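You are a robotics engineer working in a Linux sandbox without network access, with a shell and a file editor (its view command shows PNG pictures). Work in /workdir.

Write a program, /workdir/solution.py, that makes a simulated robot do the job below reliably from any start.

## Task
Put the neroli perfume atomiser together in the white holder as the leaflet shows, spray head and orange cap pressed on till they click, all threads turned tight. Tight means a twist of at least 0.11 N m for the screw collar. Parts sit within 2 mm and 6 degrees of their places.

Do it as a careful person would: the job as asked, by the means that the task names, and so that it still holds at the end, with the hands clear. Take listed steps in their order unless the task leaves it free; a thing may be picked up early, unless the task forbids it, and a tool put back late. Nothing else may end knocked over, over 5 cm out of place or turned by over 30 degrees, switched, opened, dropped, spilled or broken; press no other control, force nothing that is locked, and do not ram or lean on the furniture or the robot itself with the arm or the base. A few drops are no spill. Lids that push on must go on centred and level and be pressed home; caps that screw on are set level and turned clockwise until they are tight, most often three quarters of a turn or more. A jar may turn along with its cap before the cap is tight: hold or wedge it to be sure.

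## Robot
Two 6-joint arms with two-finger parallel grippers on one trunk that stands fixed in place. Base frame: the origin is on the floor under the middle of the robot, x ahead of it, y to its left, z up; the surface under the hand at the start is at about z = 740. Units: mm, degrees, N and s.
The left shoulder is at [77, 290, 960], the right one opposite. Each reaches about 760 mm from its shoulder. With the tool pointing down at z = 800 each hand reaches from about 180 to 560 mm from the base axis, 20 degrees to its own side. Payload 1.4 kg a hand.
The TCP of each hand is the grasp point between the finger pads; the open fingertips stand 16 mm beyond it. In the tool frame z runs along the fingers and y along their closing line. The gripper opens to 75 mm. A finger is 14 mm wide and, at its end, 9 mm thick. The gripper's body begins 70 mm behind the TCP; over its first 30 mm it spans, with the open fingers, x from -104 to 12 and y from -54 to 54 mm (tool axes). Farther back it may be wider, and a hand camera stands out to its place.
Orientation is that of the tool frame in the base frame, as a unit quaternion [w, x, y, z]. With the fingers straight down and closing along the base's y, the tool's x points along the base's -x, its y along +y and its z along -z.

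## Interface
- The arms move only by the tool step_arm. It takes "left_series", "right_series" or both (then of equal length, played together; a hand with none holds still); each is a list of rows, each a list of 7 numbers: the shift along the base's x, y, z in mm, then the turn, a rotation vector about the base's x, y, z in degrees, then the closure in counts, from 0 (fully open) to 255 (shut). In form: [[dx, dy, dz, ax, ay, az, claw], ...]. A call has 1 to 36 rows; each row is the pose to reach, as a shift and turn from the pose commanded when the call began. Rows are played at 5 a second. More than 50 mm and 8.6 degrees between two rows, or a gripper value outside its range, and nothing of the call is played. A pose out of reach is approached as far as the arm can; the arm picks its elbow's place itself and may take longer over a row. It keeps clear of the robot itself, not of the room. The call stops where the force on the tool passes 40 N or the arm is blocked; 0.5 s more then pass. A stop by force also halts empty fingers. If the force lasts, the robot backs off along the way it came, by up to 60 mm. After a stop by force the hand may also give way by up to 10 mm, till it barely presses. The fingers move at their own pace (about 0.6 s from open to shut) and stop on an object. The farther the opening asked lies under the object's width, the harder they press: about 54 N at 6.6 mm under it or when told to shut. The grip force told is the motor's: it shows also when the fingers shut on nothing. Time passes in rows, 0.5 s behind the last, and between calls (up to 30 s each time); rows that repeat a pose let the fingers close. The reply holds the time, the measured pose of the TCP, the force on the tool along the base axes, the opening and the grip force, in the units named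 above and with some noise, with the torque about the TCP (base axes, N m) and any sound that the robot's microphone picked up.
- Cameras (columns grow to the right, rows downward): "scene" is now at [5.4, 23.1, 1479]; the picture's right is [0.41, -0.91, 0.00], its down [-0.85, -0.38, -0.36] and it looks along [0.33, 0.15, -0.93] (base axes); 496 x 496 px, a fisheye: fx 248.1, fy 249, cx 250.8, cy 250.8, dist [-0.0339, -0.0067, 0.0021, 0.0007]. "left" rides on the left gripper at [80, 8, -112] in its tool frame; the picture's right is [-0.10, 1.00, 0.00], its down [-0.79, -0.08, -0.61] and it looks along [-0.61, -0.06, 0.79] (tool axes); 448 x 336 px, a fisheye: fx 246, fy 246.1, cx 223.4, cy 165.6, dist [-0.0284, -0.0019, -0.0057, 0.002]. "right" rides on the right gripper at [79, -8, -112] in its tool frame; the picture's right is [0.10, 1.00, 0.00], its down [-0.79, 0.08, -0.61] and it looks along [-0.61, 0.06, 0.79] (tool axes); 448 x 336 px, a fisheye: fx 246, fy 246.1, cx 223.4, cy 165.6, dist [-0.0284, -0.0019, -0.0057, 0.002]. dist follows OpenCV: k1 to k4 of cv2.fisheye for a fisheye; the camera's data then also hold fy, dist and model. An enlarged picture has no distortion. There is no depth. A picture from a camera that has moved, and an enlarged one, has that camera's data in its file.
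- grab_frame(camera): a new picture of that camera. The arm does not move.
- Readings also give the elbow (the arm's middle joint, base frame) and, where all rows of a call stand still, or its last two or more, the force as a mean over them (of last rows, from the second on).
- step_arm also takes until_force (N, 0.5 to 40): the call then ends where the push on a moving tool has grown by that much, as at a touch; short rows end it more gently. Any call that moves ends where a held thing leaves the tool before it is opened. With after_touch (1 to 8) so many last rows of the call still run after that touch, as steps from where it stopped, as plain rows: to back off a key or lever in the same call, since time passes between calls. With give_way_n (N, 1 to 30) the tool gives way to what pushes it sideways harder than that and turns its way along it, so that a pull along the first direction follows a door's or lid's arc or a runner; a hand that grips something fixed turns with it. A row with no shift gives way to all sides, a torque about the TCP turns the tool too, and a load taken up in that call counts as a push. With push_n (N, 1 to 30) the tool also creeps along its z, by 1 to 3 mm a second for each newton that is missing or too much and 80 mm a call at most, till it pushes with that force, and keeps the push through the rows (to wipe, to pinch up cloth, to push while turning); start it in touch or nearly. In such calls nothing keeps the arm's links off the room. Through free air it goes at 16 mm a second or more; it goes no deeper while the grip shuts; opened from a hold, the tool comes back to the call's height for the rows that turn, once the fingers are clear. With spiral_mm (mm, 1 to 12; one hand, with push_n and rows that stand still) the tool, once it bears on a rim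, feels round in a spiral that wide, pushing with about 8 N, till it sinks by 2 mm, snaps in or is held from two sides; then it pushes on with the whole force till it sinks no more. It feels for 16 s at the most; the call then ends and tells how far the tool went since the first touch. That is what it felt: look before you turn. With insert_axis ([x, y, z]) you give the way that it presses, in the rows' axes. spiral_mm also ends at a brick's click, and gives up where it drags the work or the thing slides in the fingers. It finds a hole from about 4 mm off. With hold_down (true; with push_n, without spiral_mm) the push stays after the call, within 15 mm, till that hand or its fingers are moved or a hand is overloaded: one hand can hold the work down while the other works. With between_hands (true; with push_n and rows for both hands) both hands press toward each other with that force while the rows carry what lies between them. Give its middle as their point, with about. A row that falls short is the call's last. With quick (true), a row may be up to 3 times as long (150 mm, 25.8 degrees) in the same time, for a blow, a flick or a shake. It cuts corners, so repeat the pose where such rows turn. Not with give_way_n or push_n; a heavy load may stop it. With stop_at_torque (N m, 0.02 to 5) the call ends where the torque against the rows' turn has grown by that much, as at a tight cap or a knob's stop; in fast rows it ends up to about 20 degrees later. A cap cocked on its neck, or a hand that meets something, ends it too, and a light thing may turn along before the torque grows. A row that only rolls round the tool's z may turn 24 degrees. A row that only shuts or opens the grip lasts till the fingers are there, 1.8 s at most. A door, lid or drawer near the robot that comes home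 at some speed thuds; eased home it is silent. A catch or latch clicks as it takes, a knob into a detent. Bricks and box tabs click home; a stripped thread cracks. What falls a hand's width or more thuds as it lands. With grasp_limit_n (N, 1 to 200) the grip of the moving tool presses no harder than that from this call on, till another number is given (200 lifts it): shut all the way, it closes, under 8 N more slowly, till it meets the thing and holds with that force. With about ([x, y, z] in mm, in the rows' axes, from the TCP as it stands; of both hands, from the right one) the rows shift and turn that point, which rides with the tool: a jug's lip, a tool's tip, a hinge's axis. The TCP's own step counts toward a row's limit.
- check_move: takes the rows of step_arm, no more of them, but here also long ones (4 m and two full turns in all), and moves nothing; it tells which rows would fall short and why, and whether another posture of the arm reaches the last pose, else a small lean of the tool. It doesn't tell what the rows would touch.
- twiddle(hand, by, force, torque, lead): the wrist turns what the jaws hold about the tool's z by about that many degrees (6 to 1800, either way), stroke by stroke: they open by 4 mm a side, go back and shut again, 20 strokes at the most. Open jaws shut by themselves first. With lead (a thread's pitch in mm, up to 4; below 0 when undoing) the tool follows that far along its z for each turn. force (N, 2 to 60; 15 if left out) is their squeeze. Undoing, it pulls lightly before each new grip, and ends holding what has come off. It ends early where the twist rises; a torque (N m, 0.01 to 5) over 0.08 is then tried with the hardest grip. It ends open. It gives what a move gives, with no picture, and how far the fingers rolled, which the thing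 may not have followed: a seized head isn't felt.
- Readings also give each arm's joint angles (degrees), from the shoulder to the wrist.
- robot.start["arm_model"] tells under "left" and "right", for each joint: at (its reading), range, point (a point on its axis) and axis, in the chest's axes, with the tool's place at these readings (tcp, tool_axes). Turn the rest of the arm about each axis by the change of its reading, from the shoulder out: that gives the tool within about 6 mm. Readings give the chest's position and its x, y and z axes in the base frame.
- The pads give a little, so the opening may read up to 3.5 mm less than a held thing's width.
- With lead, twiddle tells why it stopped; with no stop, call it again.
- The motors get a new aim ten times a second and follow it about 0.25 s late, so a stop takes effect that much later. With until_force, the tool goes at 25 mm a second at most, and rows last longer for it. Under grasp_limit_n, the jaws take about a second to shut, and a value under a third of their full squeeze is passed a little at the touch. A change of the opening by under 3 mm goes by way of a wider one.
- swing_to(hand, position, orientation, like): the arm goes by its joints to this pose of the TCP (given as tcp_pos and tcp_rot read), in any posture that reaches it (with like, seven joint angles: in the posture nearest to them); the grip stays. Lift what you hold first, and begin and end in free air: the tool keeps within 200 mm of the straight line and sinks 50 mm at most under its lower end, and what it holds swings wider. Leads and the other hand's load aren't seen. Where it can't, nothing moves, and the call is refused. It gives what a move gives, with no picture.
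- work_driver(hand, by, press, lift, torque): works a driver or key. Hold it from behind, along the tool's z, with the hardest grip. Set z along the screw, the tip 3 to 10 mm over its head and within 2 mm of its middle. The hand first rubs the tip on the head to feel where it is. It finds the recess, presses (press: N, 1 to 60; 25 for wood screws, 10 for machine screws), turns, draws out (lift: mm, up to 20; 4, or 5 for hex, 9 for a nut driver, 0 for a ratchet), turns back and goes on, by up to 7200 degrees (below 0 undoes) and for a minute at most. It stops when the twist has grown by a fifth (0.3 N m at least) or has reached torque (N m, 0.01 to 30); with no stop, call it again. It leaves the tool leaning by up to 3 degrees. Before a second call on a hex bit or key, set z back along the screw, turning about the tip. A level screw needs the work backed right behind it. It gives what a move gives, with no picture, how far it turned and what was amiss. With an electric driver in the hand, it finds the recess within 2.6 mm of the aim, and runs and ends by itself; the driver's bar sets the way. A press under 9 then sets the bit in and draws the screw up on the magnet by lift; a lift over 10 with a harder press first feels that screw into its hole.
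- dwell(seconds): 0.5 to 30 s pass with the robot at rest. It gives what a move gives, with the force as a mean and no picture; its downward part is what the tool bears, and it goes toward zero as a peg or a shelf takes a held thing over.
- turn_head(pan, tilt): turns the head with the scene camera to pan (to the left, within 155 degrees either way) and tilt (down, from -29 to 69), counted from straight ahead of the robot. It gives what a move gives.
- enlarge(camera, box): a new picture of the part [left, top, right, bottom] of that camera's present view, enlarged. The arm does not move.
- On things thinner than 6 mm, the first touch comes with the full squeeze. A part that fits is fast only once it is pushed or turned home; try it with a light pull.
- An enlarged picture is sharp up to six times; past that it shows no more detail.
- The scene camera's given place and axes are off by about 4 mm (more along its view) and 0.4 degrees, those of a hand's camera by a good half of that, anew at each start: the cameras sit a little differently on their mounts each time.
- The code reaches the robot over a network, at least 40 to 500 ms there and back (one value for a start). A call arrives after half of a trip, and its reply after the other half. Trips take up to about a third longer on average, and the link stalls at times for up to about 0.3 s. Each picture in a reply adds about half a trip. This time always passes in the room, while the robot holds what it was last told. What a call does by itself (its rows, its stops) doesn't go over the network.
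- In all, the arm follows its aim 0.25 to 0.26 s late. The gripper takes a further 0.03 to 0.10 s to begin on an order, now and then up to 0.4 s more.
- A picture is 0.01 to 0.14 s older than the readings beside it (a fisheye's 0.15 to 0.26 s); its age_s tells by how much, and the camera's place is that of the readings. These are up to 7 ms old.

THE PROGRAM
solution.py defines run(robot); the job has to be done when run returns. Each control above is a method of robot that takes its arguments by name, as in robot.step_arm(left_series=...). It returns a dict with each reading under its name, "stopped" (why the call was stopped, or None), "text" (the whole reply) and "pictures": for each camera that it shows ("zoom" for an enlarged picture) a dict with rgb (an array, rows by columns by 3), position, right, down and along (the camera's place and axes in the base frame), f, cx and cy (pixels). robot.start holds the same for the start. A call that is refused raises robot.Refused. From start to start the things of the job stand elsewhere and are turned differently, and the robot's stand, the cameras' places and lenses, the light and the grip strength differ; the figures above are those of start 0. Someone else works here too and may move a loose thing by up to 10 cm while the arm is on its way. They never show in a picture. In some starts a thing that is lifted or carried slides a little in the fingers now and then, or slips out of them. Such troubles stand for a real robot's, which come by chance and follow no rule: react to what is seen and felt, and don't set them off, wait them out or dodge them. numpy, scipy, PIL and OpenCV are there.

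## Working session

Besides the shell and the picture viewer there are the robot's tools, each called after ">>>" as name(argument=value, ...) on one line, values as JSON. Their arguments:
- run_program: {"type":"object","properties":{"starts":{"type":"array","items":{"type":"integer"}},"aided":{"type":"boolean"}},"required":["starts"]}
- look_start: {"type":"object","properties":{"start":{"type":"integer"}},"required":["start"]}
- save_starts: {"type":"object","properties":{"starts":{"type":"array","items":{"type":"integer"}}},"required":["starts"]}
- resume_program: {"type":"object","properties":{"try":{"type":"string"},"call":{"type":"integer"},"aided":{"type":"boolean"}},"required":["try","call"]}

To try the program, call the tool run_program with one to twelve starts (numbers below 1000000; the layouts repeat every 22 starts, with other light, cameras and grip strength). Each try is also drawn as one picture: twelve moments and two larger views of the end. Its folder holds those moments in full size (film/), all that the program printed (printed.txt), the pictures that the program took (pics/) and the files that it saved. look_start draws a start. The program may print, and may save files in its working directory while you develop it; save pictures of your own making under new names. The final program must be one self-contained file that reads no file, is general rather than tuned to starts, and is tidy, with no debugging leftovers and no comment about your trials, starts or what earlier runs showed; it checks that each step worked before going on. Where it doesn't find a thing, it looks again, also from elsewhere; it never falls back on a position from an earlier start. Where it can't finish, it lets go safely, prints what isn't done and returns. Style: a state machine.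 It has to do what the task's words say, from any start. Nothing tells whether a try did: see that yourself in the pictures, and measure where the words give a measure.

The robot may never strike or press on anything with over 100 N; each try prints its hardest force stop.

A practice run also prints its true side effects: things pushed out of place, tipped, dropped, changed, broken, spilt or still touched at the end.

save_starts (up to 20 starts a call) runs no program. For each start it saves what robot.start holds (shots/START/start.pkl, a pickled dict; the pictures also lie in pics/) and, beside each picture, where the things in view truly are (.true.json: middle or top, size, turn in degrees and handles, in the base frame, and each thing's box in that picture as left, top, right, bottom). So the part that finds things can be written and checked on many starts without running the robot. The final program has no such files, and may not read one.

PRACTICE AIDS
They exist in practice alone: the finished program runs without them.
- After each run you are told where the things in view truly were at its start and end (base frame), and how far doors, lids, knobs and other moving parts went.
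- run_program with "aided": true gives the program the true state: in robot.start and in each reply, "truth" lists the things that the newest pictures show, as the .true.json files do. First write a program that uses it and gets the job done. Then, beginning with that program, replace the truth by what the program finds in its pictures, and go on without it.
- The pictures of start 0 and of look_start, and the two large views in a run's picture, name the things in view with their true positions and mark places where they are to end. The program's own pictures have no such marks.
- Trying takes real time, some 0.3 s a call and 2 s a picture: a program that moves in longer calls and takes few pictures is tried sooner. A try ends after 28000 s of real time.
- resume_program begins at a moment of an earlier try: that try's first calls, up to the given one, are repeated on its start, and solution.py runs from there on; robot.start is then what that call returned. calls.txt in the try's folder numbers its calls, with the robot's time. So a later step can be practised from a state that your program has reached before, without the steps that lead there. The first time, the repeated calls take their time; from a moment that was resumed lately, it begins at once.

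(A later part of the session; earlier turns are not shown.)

```bash
cd /workdir; cat src/d_parts.py src/e_survey.py
```

```text
# ---------------------------------------------------------------- the things, measured in mm

def hull_planes(points):
    return np.unique(ConvexHull(points).equations.round(6), axis=0)


def label_lines(half_width, y, low, high):
    x = np.copysign(half_width, y)
    corners = [(x, y, low), (-x, y, low), (-x, y, high), (x, y, high)]
    return [(corners[k], corners[(k + 1) % 4]) for k in range(4)]


class Thing:
    """A thing's shape, its origin's height over the table, and its half size and span of heights from there."""

    def __init__(self, name, shape, foot, half_size, span, period=None):
        self.name, self.shape, self.foot = name, shape, foot
        self.half_size, self.span, self.period = half_size, span, period
        self.middle = Z * np.mean(span)

    def corners(self):
        x, y = self.half_size
        if self.period:
            outline = [(x, y), (-x, y), (-x, -y), (x, -y)]
        else:
            outline = [(x * np.cos(a), x * np.sin(a)) for a in np.radians(np.arange(0, 360, 30))]
        return np.array([(u, v, z) for z in self.span for u, v in outline])

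    def levels(self, place):
        """The heights of its lowest and its highest point."""
        heights = carry(place, self.corners())[:, 2]
        return heights.min(), heights.max()

    def resting(self, rotation, spot, level=TABLE_Z):
        """Its pose, turned like this, with its middle over the spot and its lowest point on that level."""
        place = pose(np.r_[spot[:2], 0] - rotation @ self.middle, rotation)
        return raised(place, level - self.levels(place)[0])


class Part(Thing):
    """A thing that the hands take.

    The fingertips grip it tip_height over its origin, with its axis pad_depth behind them; when it has fallen over,
    they grip it at hold along its axis. The other heights are those of its origin over the holder: where it clears
    the work, where it enters a close fit, under which it has entered that, and where it sits.
    """

    def __init__(self, *thing, grip_width, tip_height, pad_depth, hold, squeeze, clear=0, entry=0, caught=0, seat=0):
        super().__init__(*thing)
        self.grip_width, self.tip_height, self.pad_depth = grip_width, tip_height, pad_depth
        self.hold, self.squeeze = hold, squeeze
        self.clear, self.entry, self.caught, self.seat = clear, entry, caught, seat


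HOLDER = Thing("white holder", Shape(
    lines=rectangle(42, 34.1, 0) + rectangle(24.5, 17.4, 0) + posts(42, 34.1, -27.4, 0) + rectangle(42, 34.1, -27.4),
    boxes=[((-42, -34.1, -27.4), (42, 34.1, 0)), ((-64, -11, -27.4), (64, 11, -23.4))]), 27.4, (42, 34), (-27.4, 0), 180)
STAND = Part("pump stand", Shape(
    lines=rectangle(32, 16, 82) + rectangle(32, 16, 73) + rectangle(32, 32, 5.5) + rectangle(32, 32, 0)
    + posts(32, 14, 5.5, 73) + posts(26.3, 14, 5.5, 73),
    boxes=[((-32, -16, 73), (32, 16, 82)), ((-32, -14, 0), (-26.3, 14, 82)), ((26.3, -14, 0), (32, 14, 82)),
           ((-32, -32, 0), (32, 32, 5.5))]),
    0, (32, 16), (0, 82), 180, grip_width=32, tip_height=70, pad_depth=7, hold=70, squeeze=25)
FLASK = Part("flask", Shape(
    borders=label_lines(15.3, -15.1, 29.6, 52.5) + label_lines(15.3, 15.1, 29.6, 52.5),
    rounded=[((-22.1, -15, -1.1), (22.1, 15, 66), 3.7)], rings=[(80.9, 8.5), (80.9, 6.7)], walls=[(67, 80, 8.65)],
    boxes=[((-20.8, -13.7, 0.3), (20.8, 13.7, 64.7)), ((-18, -15, 4), (18, 15, 61))], drums=[(64, 80.9, 8.45)]),
    0, (22, 15), (0, 81), 180,
    grip_width=44, tip_height=33, pad_depth=14, hold=42, squeeze=35, clear=0, entry=0, caught=-15, seat=-20)
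PUMP = Part("pump", Shape(
    rings=[(0.6, 8), (12.4, 5.85), (18.5, 1.75), (-69, 1.2)],
    walls=[(1.5, 12, 6.05), (13, 18.3, 1.95), (-14, -1, 4.7), (-68, -23, 1.2)],
    drums=[(0.5, 0.6, 8), (0, 12.4, 5.85), (0, 18.5, 1.75), (-15, 0, 4.7), (-69, 0, 1.2)]), 82, (8, 8), (-69, 19),
    grip_width=12, tip_height=5, pad_depth=4.5, hold=9, squeeze=30, clear=130, entry=78, caught=65, seat=61)
COLLAR = Part("collar", Shape(
    rings=[(0, 14.2), (1.5, 14.2), (15.4, 11.6), (15.4, 6.6)], walls=[(2, 15.4, 11.6)],
    drums=[(0, 1.5, 14.2), (0, 15.4, 11.6)]), 0, (14, 14), (0, 15.4),
    grip_width=23, tip_height=6.5, pad_depth=4.5, hold=10, squeeze=28, clear=80, entry=66, caught=61, seat=51)
HEAD = Part("spray head", Shape(
    rings=[(0, 7.1), (13.6, 6.85)], walls=[(0, 13, 7.1)], drums=[(0, 13.6, 6.85), (0, 13, 7.1)]), 0, (7, 7), (0, 14),
    grip_width=14, tip_height=4, pad_depth=5, hold=10, squeeze=40, clear=80, entry=80, caught=81, seat=75)
CAP = Part("orange cap", Shape(
    rings=[(0, 14.95), (0, 12.3), (42.4, 14.6)], walls=[(0, 41.5, 14.95)], drums=[(0, 42.4, 14.6), (0, 41.5, 14.95)]),
    0, (15, 15), (0, 42.6),
    grip_width=30, tip_height=18, pad_depth=12, hold=25, squeeze=40, clear=90, entry=67.3, caught=61, seat=53.3)
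PARTS = [FLASK, PUMP, COLLAR, HEAD, CAP]
# For the parts whose ends look alike but for a hole: a radius within the hole, and one on the rim round it.
BORES = {HEAD: (2.0, 5.4), CAP: (8.0, 13.6)}

# A finger in the tool frame, by levels: z, its far edge's x, its thickness. Its near edge runs straight.
FINGER_LEVELS = [(16.0, -7.7, 3.2), (-11.4, -32.4, 8.0), (-33.1, -52.0, 17.1), (-62.0, -100.0, 28.0)]
FINGER_NEAR_X, FINGER_TIP_Z = 5.7, 16.0
# How far a finger's far edge may touch things, by levels: z and x.
FINGER_REACH = [(-60.0, -104.0), (-45.0, -90.0), (-17.0, -60.0), (3.5, -34.0), (16.0, -7.7)]


def finger_solid(sign):
    corners = [[(x, sign * y, z) for x in (far, FINGER_NEAR_X) for y in (0.4, thick)] for z, far, thick in FINGER_LEVELS]
    return Shape(hulls=[hull_planes(a + b) for a, b in zip(corners, corners[1:])])


FINGER_SOLIDS = {sign: finger_solid(sign) for sign in (-1, 1)}


def finger_outline(width):
    """The outline of the open fingers as the hand's camera sees it."""
    lines = []
    for sign in (-1, 1):
        def at(x, out, z):
            return x, sign * (width / 2 + out), z
        lines += [(at(5.67, 3.46, 14.48), at(5.67, 8.05, -11.43)), (at(5.67, 8.05, -11.43), at(5.67, 17.12, -33.14)),
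                  (at(5.67, 1.00, 15.98), at(5.67, 2.85, 15.98)), (at(4.65, 0.48, 15.98), at(-7.74, 0.48, 15.98)),
                  (at(-9.59, 0.48, 13.93), at(-44.61, 2.51, -24.98))]
    return Shape(lines=lines)


@functools.lru_cache(maxsize=None)
def hand_points(width):
    """Points on the outside of the fingers, the palm and the camera, in the tool frame."""
    points = []
    heights, _, thicknesses = np.array(FINGER_LEVELS[::-1]).T
    for z in np.r_[np.arange(16, 4, -2.5), np.arange(3.5, -63, -4), -72]:
        far, thick = np.interp(z, *np.array(FINGER_REACH).T), max(np.interp(z, heights, thicknesses), 8)
        for x in np.linspace(far, FINGER_NEAR_X, int((FINGER_NEAR_X - far) / 14) + 2):
            points += [(x, sign * (width / 2 + out), z) for sign in (-1, 1) for out in (0, thick)]
    points += [(x, y, z) for x in np.linspace(-104, 12, 8) for y in np.linspace(-43, 43, 7) for z in (-70, -85, -100)]
    points += [(x, 0, -118) for x in (20, 35, 50, 65)]
    points += [(x, y, z) for x, z in ((70, -120), (88, -106), (102, -124)) for y in (-20, -7, 7, 20)]
    return np.array(points, float)


# ---------------------------------------------------------------- finding things on the table

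CELL = 2.0
GRID = np.dstack(np.meshgrid(np.arange(140, 900, CELL), np.arange(-820, 820, CELL), indexing="ij"))
UNDER_PLATE = (GRID[..., 0] < PLATE_FRONT) & (np.abs(GRID[..., 1]) < PLATE_HALF_WIDTH)


def cell_of(points):
    cells = np.round((np.asarray(points)[..., :2] - GRID[0, 0]) / CELL).astype(int)
    return np.clip(cells, 0, np.array(GRID.shape[:2]) - 1)


def disc(radius):
    size = 2 * int(round(radius)) + 1
    return cv2.getStructuringElement(cv2.MORPH_ELLIPSE, (size, size))


def wood_pixels(red, yellow):
    """The pixels of the commonest tint; warm tints count more than those of grey and white things."""
    weights = np.exp(5 * np.minimum(red + yellow, 0.8))
    counts, steps, _ = np.histogram2d(red.ravel(), yellow.ravel(), 60, [(-0.3, 0.9)] * 2, weights=weights.ravel())
    row, column = np.unravel_index(cv2.GaussianBlur(counts, (0, 0), 3).argmax(), counts.shape)
    distance = np.hypot(red - steps[row], yellow - steps[column])
    return distance < distance.min() + 0.15


def colour_classes(picture):
    """Masks of the colours that matter, judged against the wood of the table in the same picture."""
    logs = np.log(picture.smooth + 4)
    red, yellow, light = logs[..., 0] - logs[..., 1], logs[..., 1] - logs[..., 2], logs.mean(axis=2)
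    woody = wood_pixels(red, yellow)
    red, yellow = red - np.median(red[woody]), yellow - np.median(yellow[woody])
    wood = (red + yellow > -0.28) & (red < 0.1) & (yellow < 0.2) & (light > np.median(light[woody]) - 0.9)
    weight = (wood & (red < 0.07) & (light > np.median(light[woody]) - 0.45)).astype(np.float32) + 0.02 * woody + 1e-5
    light = light - cv2.blur(light * weight, (151, 151)) / cv2.blur(weight, (151, 151))
    neutral = (red + yellow < -0.3) & (red > -0.3)
    return {"wood": wood & (light > -0.75),
            HOLDER: neutral & (light > -0.1),
            PUMP: neutral & (light > 0),
            STAND: neutral & (light < 0),
            FLASK: (red > 0.08) & (red < 0.42) & (yellow > -0.25) & (yellow < 0.15) & (light > -1.0),
            COLLAR: (yellow > 0.2) & (yellow > 1.6 * red),
            HEAD: (light < -0.8) & (red < 0.15),
            CAP: (red > 0.27) & (yellow > 0.08) & (yellow < 0.6)}


def silhouette(picture, points):
    """The mask that these base-frame points enclose in the picture."""
    mask = np.zeros((picture.height, picture.width), np.uint8)
    pixels = np.clip(picture.pixels_of(points), -4000, 4000)
    return cv2.fillConvexPoly(mask, cv2.convexHull(pixels.round().astype(np.int32)), 1)


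def nearness(spots, around):
    """How likely a part is to lie there, when it is expected somewhere round a point."""
    return np.clip((620 - np.linalg.norm(spots - around[:2], axis=-1)) / 320, 0, 1)


class Survey:
    """Wide pictures of the table, laid onto a grid of it."""

    # For each thing: the height of its colour's middle, the radius it fills, and the ring around that is free of it.
    BLOBS = {HOLDER: (27, 34, 60, 76), STAND: (42, 30, 66, 80), FLASK: (42, 18, 42, 56), PUMP: (7, 6, 20, 28),
             COLLAR: (9, 12, 22, 30), HEAD: (7, 6, 13, 19), CAP: (22, 14, 32, 42)}

    def __init__(self, pictures, classes=None):
        self.pictures, self.laid = pictures, {}
        self.classes = classes or [colour_classes(picture) for picture in pictures]

    def without(self, known, hands):
        """The survey with the known things and the arms taken for bare wood; what has a colour of its own stays on the holder."""
        blocks = [(thing, carry(place, block)) for thing, place in known.items() for block in blocks_of(thing)]
        blocks += [(hand, block) for hand in hands for block in arm_blocks(hand.side, hand.reading)]
        classes = [{colour: mask.copy() for colour, mask in masks.items()} for masks in self.classes]
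        for (picture, masks), (owner, points) in itertools.product(zip(self.pictures, classes), blocks):
            covered = cv2.dilate(silhouette(picture, points), disc(4)) > 0
            for colour in ("wood", PUMP, STAND) if owner is HOLDER else masks:
                masks[colour][covered] = colour == "wood"
        return Survey(self.pictures, classes)

    def lay(self, masks, z):
        """Mean of the pictures' masks on the level z, and where any picture shows that level."""
        total, seen = np.zeros((2, *GRID.shape[:2]), np.float32)
        for picture, mask in zip(self.pictures, masks):
            corners = GRID[[0, -1, -1, 0], [0, 0, -1, -1]].mean(axis=0) + 100 * np.array([(0, 0), (1, 0), (1, 1), (0, 1)])
            rays = carry(inverse(picture.pose), np.c_[corners, np.full(4, z)])
            lens = np.array([[picture.focal[0], 0, picture.centre[0]], [0, picture.focal[1], picture.centre[1]], Z])
            warp = lens @ np.linalg.lstsq(np.c_[((corners - GRID[0, 0]) / CELL)[:, ::-1], np.ones(4)], rays, rcond=None)[0].T
            both = cv2.warpPerspective(np.dstack([mask, np.ones_like(mask)]).astype(np.float32), warp, GRID.shape[1::-1],
                                       flags=cv2.INTER_LINEAR | cv2.WARP_INVERSE_MAP)
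            total, seen = total + both[..., 0], seen + both[..., 1]
        return total / np.maximum(seen, 1e-3), seen > 0.5

    def share(self, colour, z, inner, outer):
        """How much of the ring between two radii around each cell has this colour."""
        ring = disc(outer / CELL).astype(np.float32)
        if inner:
            hole = disc(inner / CELL)
            ring -= np.pad(hole, (len(ring) - len(hole)) // 2)
        if (colour, z) not in self.laid:
            self.laid[colour, z] = self.lay([masks[colour] for masks in self.classes], z)[0]
        return cv2.filter2D(self.laid[colour, z], -1, ring / ring.sum())

    def blob(self, thing, fallen):
        """The level at which the thing's colour is looked for, and its three radii."""
        height, *radii = self.BLOBS[thing]
        return TABLE_Z + (min(height, thing.half_size[1] + 5) if fallen else height), *radii

    def lookalikes(self, part):
        """A map, from 0 to 1, of where something has the colour of this part."""
        z, radius, _, _ = self.blob(part, True)
        return np.clip(4 * self.share(part, z, 0, radius + 6), 0, 1)

    def candidates(self, thing, around=None, fallen=False, lookalikes=0, count=5):
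        """Places where the colours suit the thing, the likeliest first, each with a weight.

        The weight is low far from the point that the thing is expected round, and where it has lookalikes.
        """
        z, radius, inner, outer = self.blob(thing, fallen)
        weight = np.min([np.linalg.norm(GRID - arm_base(side)[:2], axis=2) for side in SIDES], axis=0) < 790
        weight = weight * ~UNDER_PLATE * (1 - 0.6 * lookalikes) * (1 if around is None else nearness(GRID, around))
        score = self.share(thing, z, 0, radius) * np.clip(1 - 1.7 * self.share(thing, z, inner, outer), 0, 1)
        score *= np.clip(5 * self.share("wood", z, inner, outer + 15), 0, 1) * weight
        score = cv2.GaussianBlur(score, (0, 0), max(radius / 4 / CELL, 0.7))
        peaks = np.argwhere((score == maximum_filter(score, int(2 * inner / CELL))) & (score > 0.05))
        peaks = peaks[np.argsort(-score[peaks[:, 0], peaks[:, 1]])[:count]]
        return [(np.r_[GRID[row, column], z], weight[row, column]) for row, column in peaks]

    def heights(self):
        """A map of how high things may stand, by how much of the wood they hide."""
        masks = [cv2.morphologyEx((~classes["wood"]).astype(np.uint8), cv2.MORPH_CLOSE, disc(2)) for classes in self.classes]
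        masks = [cv2.morphologyEx(mask, cv2.MORPH_OPEN, disc(3)) for mask in masks]
        heights = np.full(GRID.shape[:2], TABLE_Z, np.float32)
        standing = np.ones(GRID.shape[:2], bool)
        for z in TABLE_Z + np.arange(0, 170, 6):
            standing &= self.lay(masks, z)[0] > 0.5
            heights[standing] = z + 6
        heights[standing] = TABLE_Z + 300
        wood = cv2.morphologyEx((self.share("wood", TABLE_Z, 0, 20) > 0.9).astype(np.uint8), cv2.MORPH_OPEN, disc(8))
        table = cv2.fillConvexPoly(np.zeros_like(wood), cv2.convexHull(cv2.findNonZero(wood)), 1)
        heights[(table == 0) & (np.linalg.norm(GRID, axis=2) < 550)] = TABLE_Z
        heights[UNDER_PLATE] = PLATE_TOP
        return heights

    def bare_spots(self):
        """Spots of the table with nothing but wood round them."""
        return GRID[::20, ::20][self.share("wood", TABLE_Z, 0, 45)[::20, ::20] > 0.97]


def blocks_of(thing):
    """Convex blocks that hold the thing, as their corners."""
    def block(x, y, low, high):
        return np.array([(u, v, z) for u in (-x, x) for v in (-y, y) for z in (low, high)])
    extra = {HOLDER: [block(64, 11, -27.4, -21)], STAND: [block(32, 32, 0, 5.5), block(32, 16, 0, 82)]}
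    return extra.get(thing, []) + ([] if thing is STAND else [thing.corners()])


def doubt_of(place, *sigmas):
    """The covariance, in a thing's own axes, of shifts along and turns about the base's axes."""
    back = np.kron(np.eye(2), place[:3, :3].T)
    return back @ variances(*sigmas) @ back.T


def upright_turns(thing):
    return [turn(Z * yaw) for yaw in (np.arange(0, thing.period, 5) if thing.period else [0])]


def fallen_turns(part, tilts=(90,)):
    """The ways in which a part can lie on its side, with its axis tilted so far."""
    yaws, rolls = range(0, 180 if part in BORES else 360, 10), (0, 90) if part.period else (0,)
    return [turn(Z * yaw) @ turn(Y * tilt) @ turn(Z * roll) for tilt, yaw, roll in itertools.product(tilts, yaws, rolls)]


def flipped(part, place):
    return place @ about(part.middle, turn(Y * 180))


def on_ray(picture, thing, rotation, point, level):
    """The thing at rest on that level, turned like this, with its middle seen at this point."""
    eye, height = picture.pose[:3, 3], carry(thing.resting(rotation, point, level), thing.middle)[2]
    return thing.resting(rotation, eye + (point - eye) * (height - eye[2]) / (point[2] - eye[2]), level)


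def outlines(picture, thing, place):
    """The masks of the thing and of the thing grown by some millimetres; of the pump, only its head."""
    corners = thing.corners()
    if thing is PUMP:
        corners[:, 2] = np.maximum(corners[:, 2], 0)
    return [silhouette(picture, carry(place, corners + grow * np.sign(corners - corners.mean(axis=0)))) > 0 for grow in (0, 8)]


def colour_share(picture, classes, thing, place):
    """How well the thing's colour fills its outline and, unless that colour is common, keeps within it."""
    colours, (outline, nearby) = classes[thing], outlines(picture, thing, place)
    if thing in (PUMP, STAND):
        return min(1.0, (colours & outline).sum() / max((0.25 if thing is PUMP else 0.65) * outline.sum(), 1))
    return (colours & outline).sum() / max((colours & nearby).sum(), 0.15 * outline.sum(), 1)


def table_share(picture, classes, thing, place, known):
    """How sure the wood or the known things round its outline make it that the thing is on the table, and no drawing."""
    outline, nearby = outlines(picture, thing, place)
    ground = classes["wood"].copy()
    for other, at in known.items():
        for block in blocks_of(other):
            ground |= silhouette(picture, carry(at, block)) > 0
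    return min(1.0, 3 * (ground & nearby & ~outline).sum() / max((nearby & ~outline).sum(), 1))


def can_rest(thing, place, known):
    """Whether the thing is borne by the table or the holder at this place, and is clear of the known things."""
    middle = carry(place, thing.middle)
    core = (middle + carry(place, thing.corners())) / 2
    for other, at in known.items():
        if {thing, other} != {PUMP, STAND} and other.shape.hides(carry(inverse(at), middle), carry(inverse(at), core), 0).any():
            return False
    return thing.levels(place)[0] < TABLE_Z + 20 or (np.abs(carry(inverse(known[HOLDER]), middle)[:2]) < (50, 42)).all()


def right_way_round(picture, part, place):
    """The pose of the cap or the head, turned end for end if the end in view says so: its open end shows a dark hole."""
    eye = carry(inverse(place), picture.pose[:3, 3]) - part.middle
    if part not in BORES or abs(eye[2]) - part.middle[2] < 0.1 * np.linalg.norm(eye):
        return place
    end, across = part.middle * (1 + np.sign(eye[2])), unit(np.cross(eye, Z))
    inside, around = BORES[part]
    hole, rim = (np.median(picture.sample(picture.smooth[..., 0], picture.pixels_of(carry(place, end + np.outer(steps, across)))[None]))
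                 for steps in (np.linspace(-inside, inside, 9), np.add.outer((-around, around), (-0.4, 0, 0.4)).ravel()))
    return place if (hole < 0.75 * rim) == (eye[2] < 0) else flipped(part, place)


def locate(picture, thing, guesses, known, window):
    """Fit the thing near one of these poses at rest; its base-frame pose and how sure that is."""
    to_camera, eye = inverse(picture.pose), picture.pose[:3, 3]
    blockers = [(other.shape, to_camera @ place, 1.0) for other, place in known.items()]
    classes = colour_classes(picture)
    best = (None, 0.0)
    for frame in search_shape(picture, thing.shape, [to_camera @ guess for guess in guesses], window, blockers, count=8):
        guess = min(guesses, key=lambda other: np.abs((to_camera @ other - frame)[:3, :3]).sum())
        lean = 6 if lies(guess) else 0.4
        prior = near(to_camera @ guess, doubt_of(guess, 30, 30, 8, lean, lean, 15))
        length = np.ptp(thing.span) * picture.focal[0] / np.linalg.norm(frame[:3, 3])
        reaches = [reach for reach in (14, 9, 6) if lies(guess) and reach < length / 16] + [4, 3, 2, 2]
        fit = fit_shape([picture], thing.shape, frame, prior, blockers, reaches)
        place = picture.pose @ fit.frame
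        worth = fit.support * colour_share(picture, classes, thing, place) * table_share(picture, classes, thing, place, known)
        if stands(guess):
            place = upright(place[:3, 3], heading(place[:3, 0]))
        ray, afloat = unit(place[:3, 3] - eye), thing.levels(place)[0] - thing.levels(guess)[0]
        place = pose(-afloat * ray / ray[2]) @ place
        if worth > best[1] and (stands(guess) or abs(afloat) < 16) and can_rest(thing, place, known):
            best = (place, worth)
    return best


def locate_part(picture, part, middle, known, fallen, earlier=None):
    """The pose of the part whose middle is seen near this point, and how sure that is.

    A fallen part may also lie on the holder or lean against something. The pump can stand only in its stand.
    """
    if part is PUMP and STAND in known and np.linalg.norm(middle[:2] - known[STAND][:2, 3]) < 6:
        return locate(picture, PUMP, [raised(known[STAND], PUMP.foot)], known, 2)
    ways = [] if part is PUMP else [(upright_turns(part), TABLE_Z, 1.0)]
    if fallen:
        ways.append((fallen_turns(part) + [turn(Y * 180)] * (part is COLLAR), TABLE_Z, 0.93))
        if np.linalg.norm(middle[:2] - known[HOLDER][:2, 3]) < 110:
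            ways += [(fallen_turns(part), known[HOLDER][2, 3], 0.85), (fallen_turns(part, (62, 76, 104, 118)), TABLE_Z, 0.85)]
    window = {PUMP: 44, STAND: 25, FLASK: 22 + 12 * fallen}.get(part, 12)
    best, sure = None, 0.0
    for rotations, level, weight in ways:
        if weight > sure + 0.1:
            place, worth = locate(picture, part, [on_ray(picture, part, rotation, middle, level) for rotation in rotations], known, window)
            best, sure = (place, weight * worth) if weight * worth > sure else (best, sure)
    if best is None or not fallen:
        return best, sure
    if part in BORES:
        turned = earlier is not None and best[:3, 2] @ earlier[:3, 2] < -0.5
        return right_way_round(picture, part, flipped(part, best) if turned else best), sure
    for guess in ([flipped(part, best)] if lies(best) else []) + ([] if earlier is None else [earlier]):
        place, worth = locate(picture, part, [guess], known, window)
        best, sure = (place, 0.9 * worth) if 0.9 * worth > sure else (best, sure)
    return best, sure


class Lookout:
    """The camera in the robot's head."""

    def __init__(self, robot):
        self.robot, self.lens = robot, Picture(robot.start["pictures"]["scene"])

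    def face(self, point):
        tilt = np.degrees(np.arctan2(1485 - point[2], np.hypot(*point[:2]) - 25))
        self.robot.turn_head(pan=float(heading(point)), tilt=float(min(tilt, 68)))

    def picture(self, offset, half):
        middle = np.clip(self.lens.centre + offset, half, self.lens.width - half)
        box = [int(value) for value in (*(middle - half), *(middle + half))]
        picture = Picture(self.robot.enlarge(camera="scene", box=box)["pictures"]["zoom"])
        self.lens.pose = picture.pose
        return picture

    def close_up(self, point):
        return self.picture(self.lens.pixels_of(point) - self.lens.centre, 42)

    def find_holder(self):
        pictures = []
        for pan in (-40, 40, 0):
            self.robot.turn_head(pan=pan, tilt=56)
            pictures.append(self.picture(0, 85))
        best = (None, 0.55)
        for middle, _ in Survey(pictures).candidates(HOLDER, count=6):
            self.face(middle)
            guesses = [HOLDER.resting(rotation, middle) for rotation in upright_turns(HOLDER)]
            best = max(best, locate(self.picture(0, 42), HOLDER, guesses, {}, 16), key=lambda found: found[1])
            if best[1] > 0.7:
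                break
        return best[0]

    def overview(self):
        return Survey([self.picture(np.array([right, down]), 62) for right in (-58, 58) for down in (-58, 58)])
```

```bash
cd /workdir; cat src/h_job.py
```

```text
# ---------------------------------------------------------------- the job

FIXED = variances(0.01, 0.01, 0.01, 0.01, 0.01, 0.01)
TIGHT, PITCH = 0.2, 3.0


def parked(side, work_bearing=0.0):
    """A pose out of the head's view of the work; within the robot's own width, unless the work lies on this side."""
    yaw = SIDES[side] * (34 + np.clip(SIDES[side] * work_bearing, 0, 40))
    return pose(arm_base(side) + turn(Z * yaw) @ (195, 0, 60), hand_axes(yaw))


class Job:
    """The state machine. Each state is a method that returns the name of the next."""

    def __init__(self, robot):
        self.robot = robot
        self.hands = [Hand(robot, side) for side in SIDES]
        self.lookout = Lookout(robot)
        self.todo = list(PARTS)
        self.places, self.others, self.spots = {}, None, None
        self.hand = self.choice = self.in_the_way = self.stand_home = None
        # The parts that may lie any way, with a point near each, and the spots where a part was wrongly seen.
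        self.fallen, self.misses = {}, collections.defaultdict(list)
        # The last overview without the known things, and for each gripped part where else its colour was to be seen.
        self.backdrop, self.lookalikes = None, {}
        self.fastened = False
        self.attempts = collections.Counter()
        self.second_looks = self.retreats = 0

    @property
    def part(self):
        return self.in_the_way or self.todo[0]

    @property
    def fitted(self):
        return [part for part in PARTS if part not in self.todo]

    @property
    def axis(self):
        """Where the present part is to go on."""
        return self.places[PUMP if self.part in (COLLAR, HEAD) else HOLDER][:2, 3]

    def on_work(self, place):
        return stands(place) and np.linalg.norm(place[:2, 3] - self.axis) < 8

    def attempt(self, what, limit):
        """Count a try at something for the present part; how many there were before."""
        self.attempts[self.part, what] += 1
        if self.attempts[self.part, what] > limit:
            raise Hopeless(f"{limit} tries to {what} the {self.part.name} failed")
        return self.attempts[self.part, what] - 1

    def nearest_hand(self, point):
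        return min(self.hands, key=lambda hand: np.linalg.norm(point - arm_base(hand.side)))

    def clearance(self, *without):
        return Clearance(self.others, {thing: place for thing, place in self.places.items() if thing not in without})

    def planner(self, part=None, places=None):
        return Planner(self.hands, part or self.part, places or self.places, self.fitted, self.others, self.spots)

    def clearing_plan(self):
        """A plan that shifts the empty stand a little, if that makes the present part much easier to take."""
        stand, place, mover = self.places[STAND], self.places[self.part], self.planner(STAND)
        limit = self.planner().outlook(place) - 5
        cost, hand, grip, tool, width = mover.easiest(stand)
        foot = np.array(list(itertools.product(range(-32, 33, 8), range(-32, 33, 8), [3])))
        plans = []
        for angle in range(0, 360, 30) if cost < limit else ():
            spot = self.stand_home + turn(Z * angle) @ (32, 0, 0)
            shift = pose(spot - stand[:3, 3])
            if mover.on_table.gaps(carry(shift @ stand, foot))[2] > 0:
                after = self.planner(places={**self.places, STAND: shift @ stand}).outlook(place)
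                plans.append(Plan(after + max(cost, mover.cost(hand, shift @ tool, width, mover.on_table, 70)) / 2,
                                  hand, grip, facing(stand) + grip.yaw, grip.lean, spot))
        return min((plan for plan in plans if plan.cost < limit), key=lambda plan: plan.cost, default=None)

    # ---- moves

    def travel(self, goal, within=3.0):
        """Go to the goal, over all that stands in the way."""
        hand = self.hand
        points = hand_points(round(hand.width))
        if hand.held:
            points = np.r_[points, carry(hand.grip, np.concatenate(blocks_of(hand.held)))]
        clearance, start = self.clearance(hand.held), hand.tool
        distance, angle = gap_between(start, goal)
        far = distance > 200 and not hand.held
        level, pace, margin = 0.0, 20.0 if hand.held else 40.0, min(8 + distance / 10 + angle / 5, 27)
        for tool in way_between(hand.side, start, goal, np.linspace(0, 1, 25)):
            placed = carry(tool, points)
            lowest = placed[:, 2].min()
            lack = max(min(margin - clearance.gaps(placed)[3 + (margin > 20)], CARRY_Z + 25 - lowest), far * (CARRY_Z - lowest))
            if lack > 0:
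                level = max(level, tool[2, 3] + lack)
        if level > min(start[2, 3], goal[2, 3]):
            up, down = (way_up(hand.side, tool, max(0, level - tool[2, 3])) for tool in (start, goal))
            for tool in up + down[::-1]:
                if max(gap_between(tool, hand.tool)) > 6:
                    hand.reach(tool, within=3.5, pace=pace, tries=2)
        hand.reach(goal, within, pace)

    def park(self):
        if self.hand is not None:
            self.travel(parked(self.hand.side, heading(self.places[HOLDER][:3, 3])), within=25)
        self.hand = None

    def take_up(self, hand):
        """Work with this hand. Its first look is at its own fingers and the holder, which ties its readings to the table."""
        if hand is not self.hand:
            self.park()
        self.hand = hand
        if hand.width < 70:
            hand.open(75)
        if not hand.anchored:
            self.travel(self.planner().view_of_work(hand), within=10)
            hand.calibrate()
            self.see_holder()
            hand.anchored = True

    def let_go(self):
        """Open the fingers and lift them clear of the part between them."""
        hand = self.hand
        top = hand.held.levels(hand.tool @ hand.grip)[1] if hand.held else self.part.levels(self.places[self.part])[1]
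        hand.open(hand.width + 2 * SPARE)
        hand.lift(top + 12 - hand.tool[2, 3] - tips_level(hand.tool[:3, :3]))

    def withdraw(self):
        """Loosen the fingers and rise to carrying height."""
        hand = self.hand
        hand.open(hand.width + 2 * SPARE if hand.held or hand.grip_force > 2 else hand.width)
        hand.lift(max(CARRY_Z + 20 - hand.tool[2, 3], 20))

    def aligned(self, height, shift=(0, 0)):
        """The tool's pose that holds the part upright on the axis of the work, this high over the holder."""
        hand, holder = self.hand, self.places[HOLDER]
        axes = hand_axes(self.choice.yaw, self.choice.lean)
        axes = turn_between(axes @ hand.grip[:3, 2], Z) @ axes
        if self.part.period:
            axes = turn(Z * wrap(heading(holder[:3, 0]) - heading(axes @ hand.grip[:3, 0]), 180)) @ axes
        return pose(np.r_[self.axis + shift, holder[2, 3] + height] - axes @ hand.grip[:3, 3], axes)

    def stroke(self, yaws):
        """Turn the gripped collar clockwise through these yaws, the last way to its seat in steps; whether it is tight."""
        hand, place = self.hand, self.places[COLLAR]
        tools = [about(place[:3, 3], turn(Z * (yaw - yaws[0]))) @ hand.tool for yaw in yaws]
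        loose = (place[2, 3] - self.places[HOLDER][2, 3] - COLLAR.seat - 0.7) / PITCH * 360
        swift = max(1, sum(yaws[0] - yaw < loose for yaw in yaws))
        hand.follow(tools[:swift], push=3)
        for tool in tools[swift:]:
            before = hand.torque[2]
            hand.follow([tool] * 3, push=2)
            if hand.torque[2] > TIGHT and before > 0.75 * TIGHT:
                return True
        return False

    # ---- looks

    def see_holder(self):
        if self.hand.look_at(HOLDER, self.places, FIXED) is None:
            raise Trouble("the holder isn't seen")

    def see_held(self, picture=None):
        if not self.hand.look_at_held(self.places, picture):
            raise Trouble(f"the {self.part.name} isn't seen in the fingers")

    def see_work(self):
        """Measure the held part and the work below it; how far the part is off the work's axis, and how high."""
        hand, part = self.hand, self.part
        self.see_holder()
        points = carry(hand.grip, part.corners())
        if part in (COLLAR, HEAD):
            points = np.r_[points, carry(inverse(hand.tool) @ self.places[PUMP], PUMP.corners() * (1, 1, 0) + 5 * Z)]
        picture = hand.picture(carry(inverse(hand.mount), points), 6)
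        self.see_held(picture)
        if part in (COLLAR, HEAD):
            pump = hand.look_at(PUMP, self.places, variances(0.6, 0.6, 0.2, 0.2, 0.2, 0.1), picture, enough=80)
            if pump is not None:
                self.places[PUMP] = upright((*pump[:2, 3], self.places[PUMP][2, 3]))
        place = (hand.tool @ hand.grip)[:3, 3]
        return np.linalg.norm(place[:2] - self.axis), place[2] - self.places[HOLDER][2, 3]

    def see_fitted(self):
        """How high over the holder the part sits on the work, or None if it isn't seen there."""
        part = self.part
        self.see_holder()
        for doubt in (variances(0.5, 0.5, 3, 0.7, 0.7, 0.7), variances(1.5, 1.5, 6, 4, 4, 3)):
            place = self.hand.look_at(part, self.places, doubt, least=0.4)
            if place is not None and part.seat - 4 < place[2, 3] - self.places[HOLDER][2, 3] < part.caught + 7:
                self.places[part][2, 3] = place[2, 3]
                return place[2, 3] - self.places[HOLDER][2, 3]
        return None

    def find(self, part, camera, candidates):
        """Look closely at these spots, each with its weight, for the part; whether it was found."""
        known = {thing: place for thing, place in self.places.items() if thing is not part}
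        best, least = None, 0.4
        for middle, weight in candidates:
            picture = camera.close_up(middle) if weight > least else None
            if picture is not None:
                place, worth = locate_part(picture, part, middle, known, part in self.fallen, self.places.get(part))
                if worth * weight > least:
                    best, least = place, worth * weight
            if least > 0.65:
                break
        if best is not None:
            self.places[part] = best
        return best is not None

    def find_among(self, part, camera, overview):
        """Look for the part wherever the overview has its colour, and for the pump in its stand; less so where it was missed."""
        candidates = [(self.places[STAND][:3, 3] + 89 * Z, 1.0)] if part is PUMP and STAND in self.places else []
        if part is not PUMP or part in self.fallen:
            rest = overview.without(self.places, [hand for hand in self.hands if hand is not camera])
            around = self.fallen.get(part, self.places[HOLDER][:3, 3])
            candidates += rest.candidates(part, around, part in self.fallen, self.lookalikes.get(part, 0))
        missed = np.reshape(self.misses[part], (-1, 3))
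        return self.find(part, camera, [(middle, weight * 0.7 ** (np.linalg.norm((missed - middle)[:, :2], axis=1) < 30).sum())
                                        for middle, weight in candidates])

    def find_again(self, part):
        """Whether the part is still at its place, as far as the head can see that place."""
        if part not in self.places:
            return False
        place = self.places[part]
        outline = carry(place, part.corners() * (1, 1, 0) + Z * part.span[1] / 2)
        hidden = self.clearance(part, STAND).hidden_share(self.lookout.lens.pose[:3, 3], outline)
        if not (self.on_work(place) or hidden > 0.25 or self.find(part, self.lookout, [(outline.mean(axis=0), 1.0)])):
            self.lose(part, place[:3, 3])
        return part in self.places

    def lose(self, part, point):
        """Forget the part's place: it may lie any way round this point."""
        self.places.pop(part, None)
        if part is STAND:
            self.stand_home = None
        else:
            self.fallen[part] = point

    def miss(self, why):
        """The hand doesn't find the part where it was seen."""
        middle = carry(self.places[self.part], self.part.middle)
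        self.misses[self.part].append(middle)
        self.lose(self.part, middle)
        raise Trouble(why)

    # ---- states

    def start(self):
        for hand in self.hands:
            hand.reach(parked(hand.side), within=25)
        holder = self.lookout.find_holder()
        if holder is None:
            self.attempt("find the holder for", 2)
            return "start"
        self.places[HOLDER] = holder
        for hand in self.hands:
            hand.reach(parked(hand.side, heading(holder[:3, 3])), within=25)
        return "survey"

    def survey(self):
        """With the arms out of the way, find all parts that are still to be fitted."""
        self.in_the_way, self.second_looks = None, 0
        self.attempt("find", 16)
        self.park()
        self.lookout.face(self.places[HOLDER][:3, 3])
        missing = [part for part in [STAND] + self.todo if not self.find_again(part)]
        overview = self.lookout.overview()
        for part in missing:
            self.find_among(part, self.lookout, overview)
        if PUMP in self.fitted and STAND in self.places and self.stand_home is None:
            self.stand_home = self.places[STAND][:3, 3].copy()
        self.backdrop = overview.without(self.places, self.hands)
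        self.others, self.spots = self.backdrop.heights(), overview.bare_spots()
        return "plan" if self.part in self.places else "search"

    def search(self):
        """Look for the part from other places with a hand's camera, and where the parked arm hid the table."""
        part, holder = self.part, self.places[HOLDER][:3, 3]
        count = self.attempt("search for", 16)
        if count % 8 == 7:
            self.misses.clear()
        if count % 4 == 2 and self.attempts[part, "reach"]:
            return "inspect"
        self.fallen.setdefault(part, holder)
        target = (self.fallen[part], holder, holder + turn(Z * 60 * count) @ (130, 0, 0))[min(count % 4, 2)]
        self.take_up(self.nearest_hand(target))
        self.travel(self.planner().search_pose(self.hand, target, (50, -50)[(count + count // 4) % 2]), within=15)
        for camera in (self.hand, self.lookout):
            overview = camera.overview()
            if part is PUMP and STAND not in self.places:
                self.find_among(STAND, camera, overview)
            if self.find_among(part, camera, overview):
                self.others = self.others_without(part)
                return "plan"
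        return "search"

    def inspect(self):
        """Look whether the part has come to sit on the work."""
        self.take_up(self.hand or self.nearest_hand(self.places[HOLDER][:3, 3]))
        self.travel(self.planner().view_of_work(self.hand), within=10)
        self.places[self.part] = raised(self.places[HOLDER], self.part.seat + 2)
        return "verify"

    def others_without(self, part):
        """The map of heights, less what this part was taken for while it was unknown."""
        near_part = np.linalg.norm(GRID - carry(self.places[part], part.middle)[:2], axis=2) < np.ptp(part.span) / 2 + 25
        return np.where(near_part & (self.others < TABLE_Z + 100), np.float32(TABLE_Z), self.others)

    def plan(self):
        before = self.attempt("reach", 16)
        self.choice = self.planner().best(self.places[self.part])
        log('plan', self.choice and (self.choice.cost, self.choice.hand.side, *self.choice[2:]), 'tilt', tilt_of(self.places[self.part]))
        if self.choice and self.choice.cost > 14 and before < 4 and STAND in self.places and self.stand_home is not None:
            clearing = self.clearing_plan()
            log('clearing', clearing and (clearing.cost, clearing.hand.side, *clearing[2:]))
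            if clearing:
                self.choice, self.in_the_way = clearing, STAND
        if self.choice is None or self.choice.cost > 260:
            raise Hopeless(f"no hand can take the {self.part.name} where it is")
        self.take_up(self.choice.hand)
        return "approach"

    def approach(self):
        """Come over the part, and measure it from high up and from close by."""
        hand, part, grip, planned = self.hand, self.part, self.choice.grip, self.places[self.part]
        self.travel(view_pose(hand.side, tool_for(part, planned, grip)), within=10)
        fallen = part in self.fallen and not self.on_work(planned)
        self.second_looks += 1
        if fallen and self.second_looks <= 3 and not (part is PUMP and stands(planned)):
            if not self.find(part, hand, [(carry(planned, part.middle), 1.2)]):
                self.miss(f"what was taken for the {part.name} is something else")
        for unsure in (8, 2):
            expected = self.places[part]
            level = not lies(expected) and not self.on_work(expected)
            rise, lean = (0.3, 0.1) if level else (unsure / 3, unsure / 2)
            place = hand.look_at(part, self.places, doubt_of(expected, unsure, unsure, rise, lean, lean, unsure),
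                                 enough=40 * (unsure < 8), fallen=fallen)
            if place is None:
                self.miss(f"the {part.name} isn't where it was seen")
            if level and stands(place) and stands(expected):
                place = upright((*place[:2, 3], expected[2, 3]), facing(place))
                if part is PUMP and STAND in self.places:
                    self.places[STAND][:2, 3] = place[:2, 3]
            self.places[part] = place
            tool = tool_for(part, place, grip)
            if max(angle_between(place[:3, 2], planned[:3, 2]), *gap_between(tool, tool_for(part, planned, grip))) > 25:
                return "plan"
            hover = raised(tool, part.levels(place)[1] + 10 - tool[2, 3] - tips_level(tool[:3, :3]))
            if unsure == 8:
                hand.open(grip_widths(part, place, tool)[1] + 2 * SPARE)
                self.travel(hover, within=2.5)
        hand.reach(hover, within=2.5)
        return "grasp"

    def grasp(self):
        hand, part, place = self.hand, self.part, self.places[self.part]
        goal = tool_for(part, place, self.choice.grip)
        narrowest, widest = grip_widths(part, place, goal)
        hand.lower(goal)
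        log('at grasp', twist_of(inverse(goal) @ hand.tool))
        if hand.tool[2, 3] > goal[2, 3] + max(4, 0.5 * part.pad_depth):
            raise Trouble(f"the fingers met something beside the {part.name}")
        hand.shut(part.squeeze)
        if not narrowest - 3.5 < hand.width < widest + 1.6:
            if self.on_work(place):
                self.miss(f"the {part.name} isn't on the work")
            raise Trouble(f"the fingers didn't close on the {part.name}")
        self.fastened, self.lookalikes[part] = self.fastened and self.on_work(place), self.backdrop.lookalikes(part)
        hand.held, hand.grip, hand.held_width, hand.clicked = part, inverse(hand.tool) @ place, hand.width, False
        hand.grip[1, 3] -= carry(hand.grip, part.middle)[1]
        self.see_held()
        if self.on_work(place):
            return "judge"
        hand.lift(14 - part.span[0] * stands(place))
        return "carry" if self.choice.spot is None else "set_down"

    def set_down(self):
        """Put the part on the chosen spot of the table."""
        hand, part, choice = self.hand, self.part, self.choice
        self.travel(raised(set_down_pose(part, hand.grip, choice.yaw, choice.lean, choice.spot), 25))
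        hand.look_at_held(self.places)
        hand.lower(raised(set_down_pose(part, hand.grip, choice.yaw, choice.lean, choice.spot), -6), step=4)
        self.places[part] = hand.tool @ hand.grip
        if part is not STAND:
            self.fallen[part] = carry(self.places[part], part.middle)
        log('set down', part.levels(self.places[part]), tilt_of(self.places[part]))
        self.let_go()
        return "finish" if self.retreats else "survey"

    def carry(self):
        self.travel(self.aligned(self.part.clear + 12))
        self.see_work()
        return "insert"

    def insert(self):
        """Lower the part onto the work; each new try aims a little differently."""
        hand, part = self.hand, self.part
        before = self.attempt("insert", 26)
        if before % 9 == 8 and part is not PUMP:
            return "put_aside"
        shift = turn(Z * (self.choice.yaw + 144 * before))[:2, 0] * 0.2 * (before % 9)
        above = self.aligned(part.entry + 4, shift)
        if hand.tool[2, 3] > above[2, 3] + 10:
            hand.reach(self.aligned(part.clear + 5), within=2, pace=10, tries=3)
            hand.lower(above)
        hand.reach(above, within=1.2, pace=10, tries=3)
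        self.see_work()
        log('hover', twist_of(inverse(self.places[HOLDER]) @ hand.tool @ hand.grip))
        hand.reach(self.aligned(part.entry + 2.5, shift), within=0.9, pace=10)
        hand.lower(self.aligned(part.seat - 0.5, shift), step=3.5, urge=1.5)
        hand.stay(push=1)
        return "judge"

    def judge(self):
        """See whether the held part has entered its fit."""
        part = self.part
        off, height = self.see_work()
        log('inserted', off, twist_of(inverse(self.places[HOLDER]) @ self.hand.tool @ self.hand.grip), 'pump', twist_of(inverse(self.places[HOLDER]) @ self.places.get(PUMP, np.eye(4)))[:2])
        if not self.hand.clicked and (height > part.caught or off > (4 if part is FLASK else 1.8) + 0.2 * self.attempts[part, "insert"]):
            return "back_off"
        self.places[part], self.fastened = raised(self.places[HOLDER], height), part in (FLASK, PUMP)
        return {COLLAR: "screw", HEAD: "press", CAP: "press"}.get(part, "release")

    def back_off(self):
        """Lift the part straight off the work, for another try."""
        hand, part = self.hand, self.part
        place = (hand.tool @ hand.grip)[:3, 3]
        height = part.clear if np.linalg.norm(place[:2] - self.axis) > 5 else part.entry
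        hand.stay(push=0)
        hand.lift(max(self.places[HOLDER][2, 3] + height + 5 - place[2], 4))
        return "insert"

    def screw(self):
        """Turn the collar, stroke by stroke, till it is down on its seat and the twist has risen."""
        hand, place, now_lean = self.hand, self.places[COLLAR], self.choice.lean
        hand.held = None
        clearance = self.clearance(*self.fitted, COLLAR)
        lean, yaws = plan_strokes(hand, place, clearance)
        if len(yaws) < 3:
            raise Hopeless("there is no room to turn the collar")
        log('strokes', lean, yaws[0], yaws[-1])
        now = stroke_yaws(hand, place, now_lean, self.choice.yaw, clearance) or [self.choice.yaw]
        for _ in range(6 + 300 // len(yaws)):
            tight = self.stroke(now)
            hand.open(40)
            height = self.see_fitted()
            log('stroke', tight, height, self.robot.truth.get('screw collar', {}).get('yaw'), self.robot.truth.get('screw collar', {}).get('centre'))
            if tight and height is not None and height < COLLAR.seat + 1.2:
                self.fastened = True
                return "release"
            yaw = heading(hand.tool[:3, 1]) - 90
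            back = wrap(yaws[0] - yaw - 60) + 60
            shares = np.linspace(0, 1, int(np.hypot(back, lean - now_lean) / 7) + 3)[1:]
            hand.follow([tool_on(COLLAR, place, yaw + back * share, now_lean + (lean - now_lean) * share) for share in shares])
            now_lean, now = lean, yaws
            hand.reach(tool_on(COLLAR, place, yaws[0], lean), within=2, tries=2)
            hand.shut(COLLAR.squeeze)
            if abs(hand.width - COLLAR.grip_width) > 4:
                raise Trouble("the fingers didn't close on the collar")
        raise Trouble("the collar doesn't get tight")

    def press(self):
        """Push harder, step by step, till the part clicks."""
        hand, start = self.hand, self.hand.reading
        for push in (7, 11, 15, 19, 23):
            if hand.clicked or np.linalg.norm((hand.reading - start)[:2, 3]) > 2 + push / 4:
                break
            if hand.play([start] * 5, push=push)["stopped"]:
                break
        hand.stay(push=1)
        log('pressed', push, hand.clicked)
        self.fastened = hand.clicked
        return "release" if self.fastened else "back_off"

    def release(self):
        self.let_go()
        return "verify"

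    def verify(self):
        """With the fingers clear, see that the part sits on its seat."""
        part = self.part
        height = self.see_fitted()
        log('placed', part.name, height)
        if height is None:
            self.lose(part, self.places[part][:3, 3])
            return "survey"
        if height > part.seat + 2.6 or not self.fastened:
            return "plan"
        self.todo.pop(0)
        self.fastened = False
        for hand in self.hands:
            hand.shunned.clear()
        return "survey" if self.todo else "finish"

    def regain(self):
        """Get clear after a trouble, and go on from what can be seen and felt."""
        hand, part = self.hand, self.part
        self.attempt("recover", 14)
        if hand is None:
            return "survey" if HOLDER in self.places else "start"
        hand.shunned.append(hand.tool)
        if hand.holding and not hand.clicked:
            hand.stay(push=0)
            hand.lift(30)
            if self.attempt("carry", 6) == 0 or part in (PUMP, STAND):
                return "carry" if self.choice.spot is None else "set_down"
            return "put_aside"
        self.fastened |= hand.holding
        lost, point = hand.held is not None, hand.tool[:3, 3]
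        if lost:
            self.lose(part, point)
        elif hand.width < 70 and part is not STAND:
            self.fallen[part] = point
        self.withdraw()
        return "inspect" if lost and part is not STAND and np.linalg.norm(point[:2] - self.axis) < 35 else "survey"

    def put_aside(self):
        """Choose a bare spot of the table for the held part."""
        hand, planner = self.hand, self.planner()
        lean = self.choice.grip.lean
        options = list(planner.set_downs(hand, hand.grip, hand.width, lean))
        if not options:
            raise Hopeless(f"there is no room to put the {self.part.name} down")
        _, yaw, spot = min(options, key=lambda option: option[0])
        self.choice = self.choice._replace(yaw=yaw, lean=lean, spot=spot)
        return "set_down"

    def give_up(self):
        """Set down what is held, on a bare spot or else right where it is, and let go."""
        hand = self.hand
        self.retreats += 1
        if hand is None or self.retreats > 3:
            return "report"
        if hand.holding and not hand.clicked:
            if self.retreats == 1 and not self.on_work(hand.tool @ hand.grip):
                return "put_aside"
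            hand.lower(raised(hand.tool, TABLE_Z - hand.tool[2, 3]))
        self.withdraw()
        return "finish"

    def finish(self):
        self.park()
        return "report"

    def report(self):
        if self.todo:
            print("Not done: still to be fitted are the " + ", the ".join(part.name for part in self.todo) + ".")
        else:
            print("Done: the atomiser is put together.")
```

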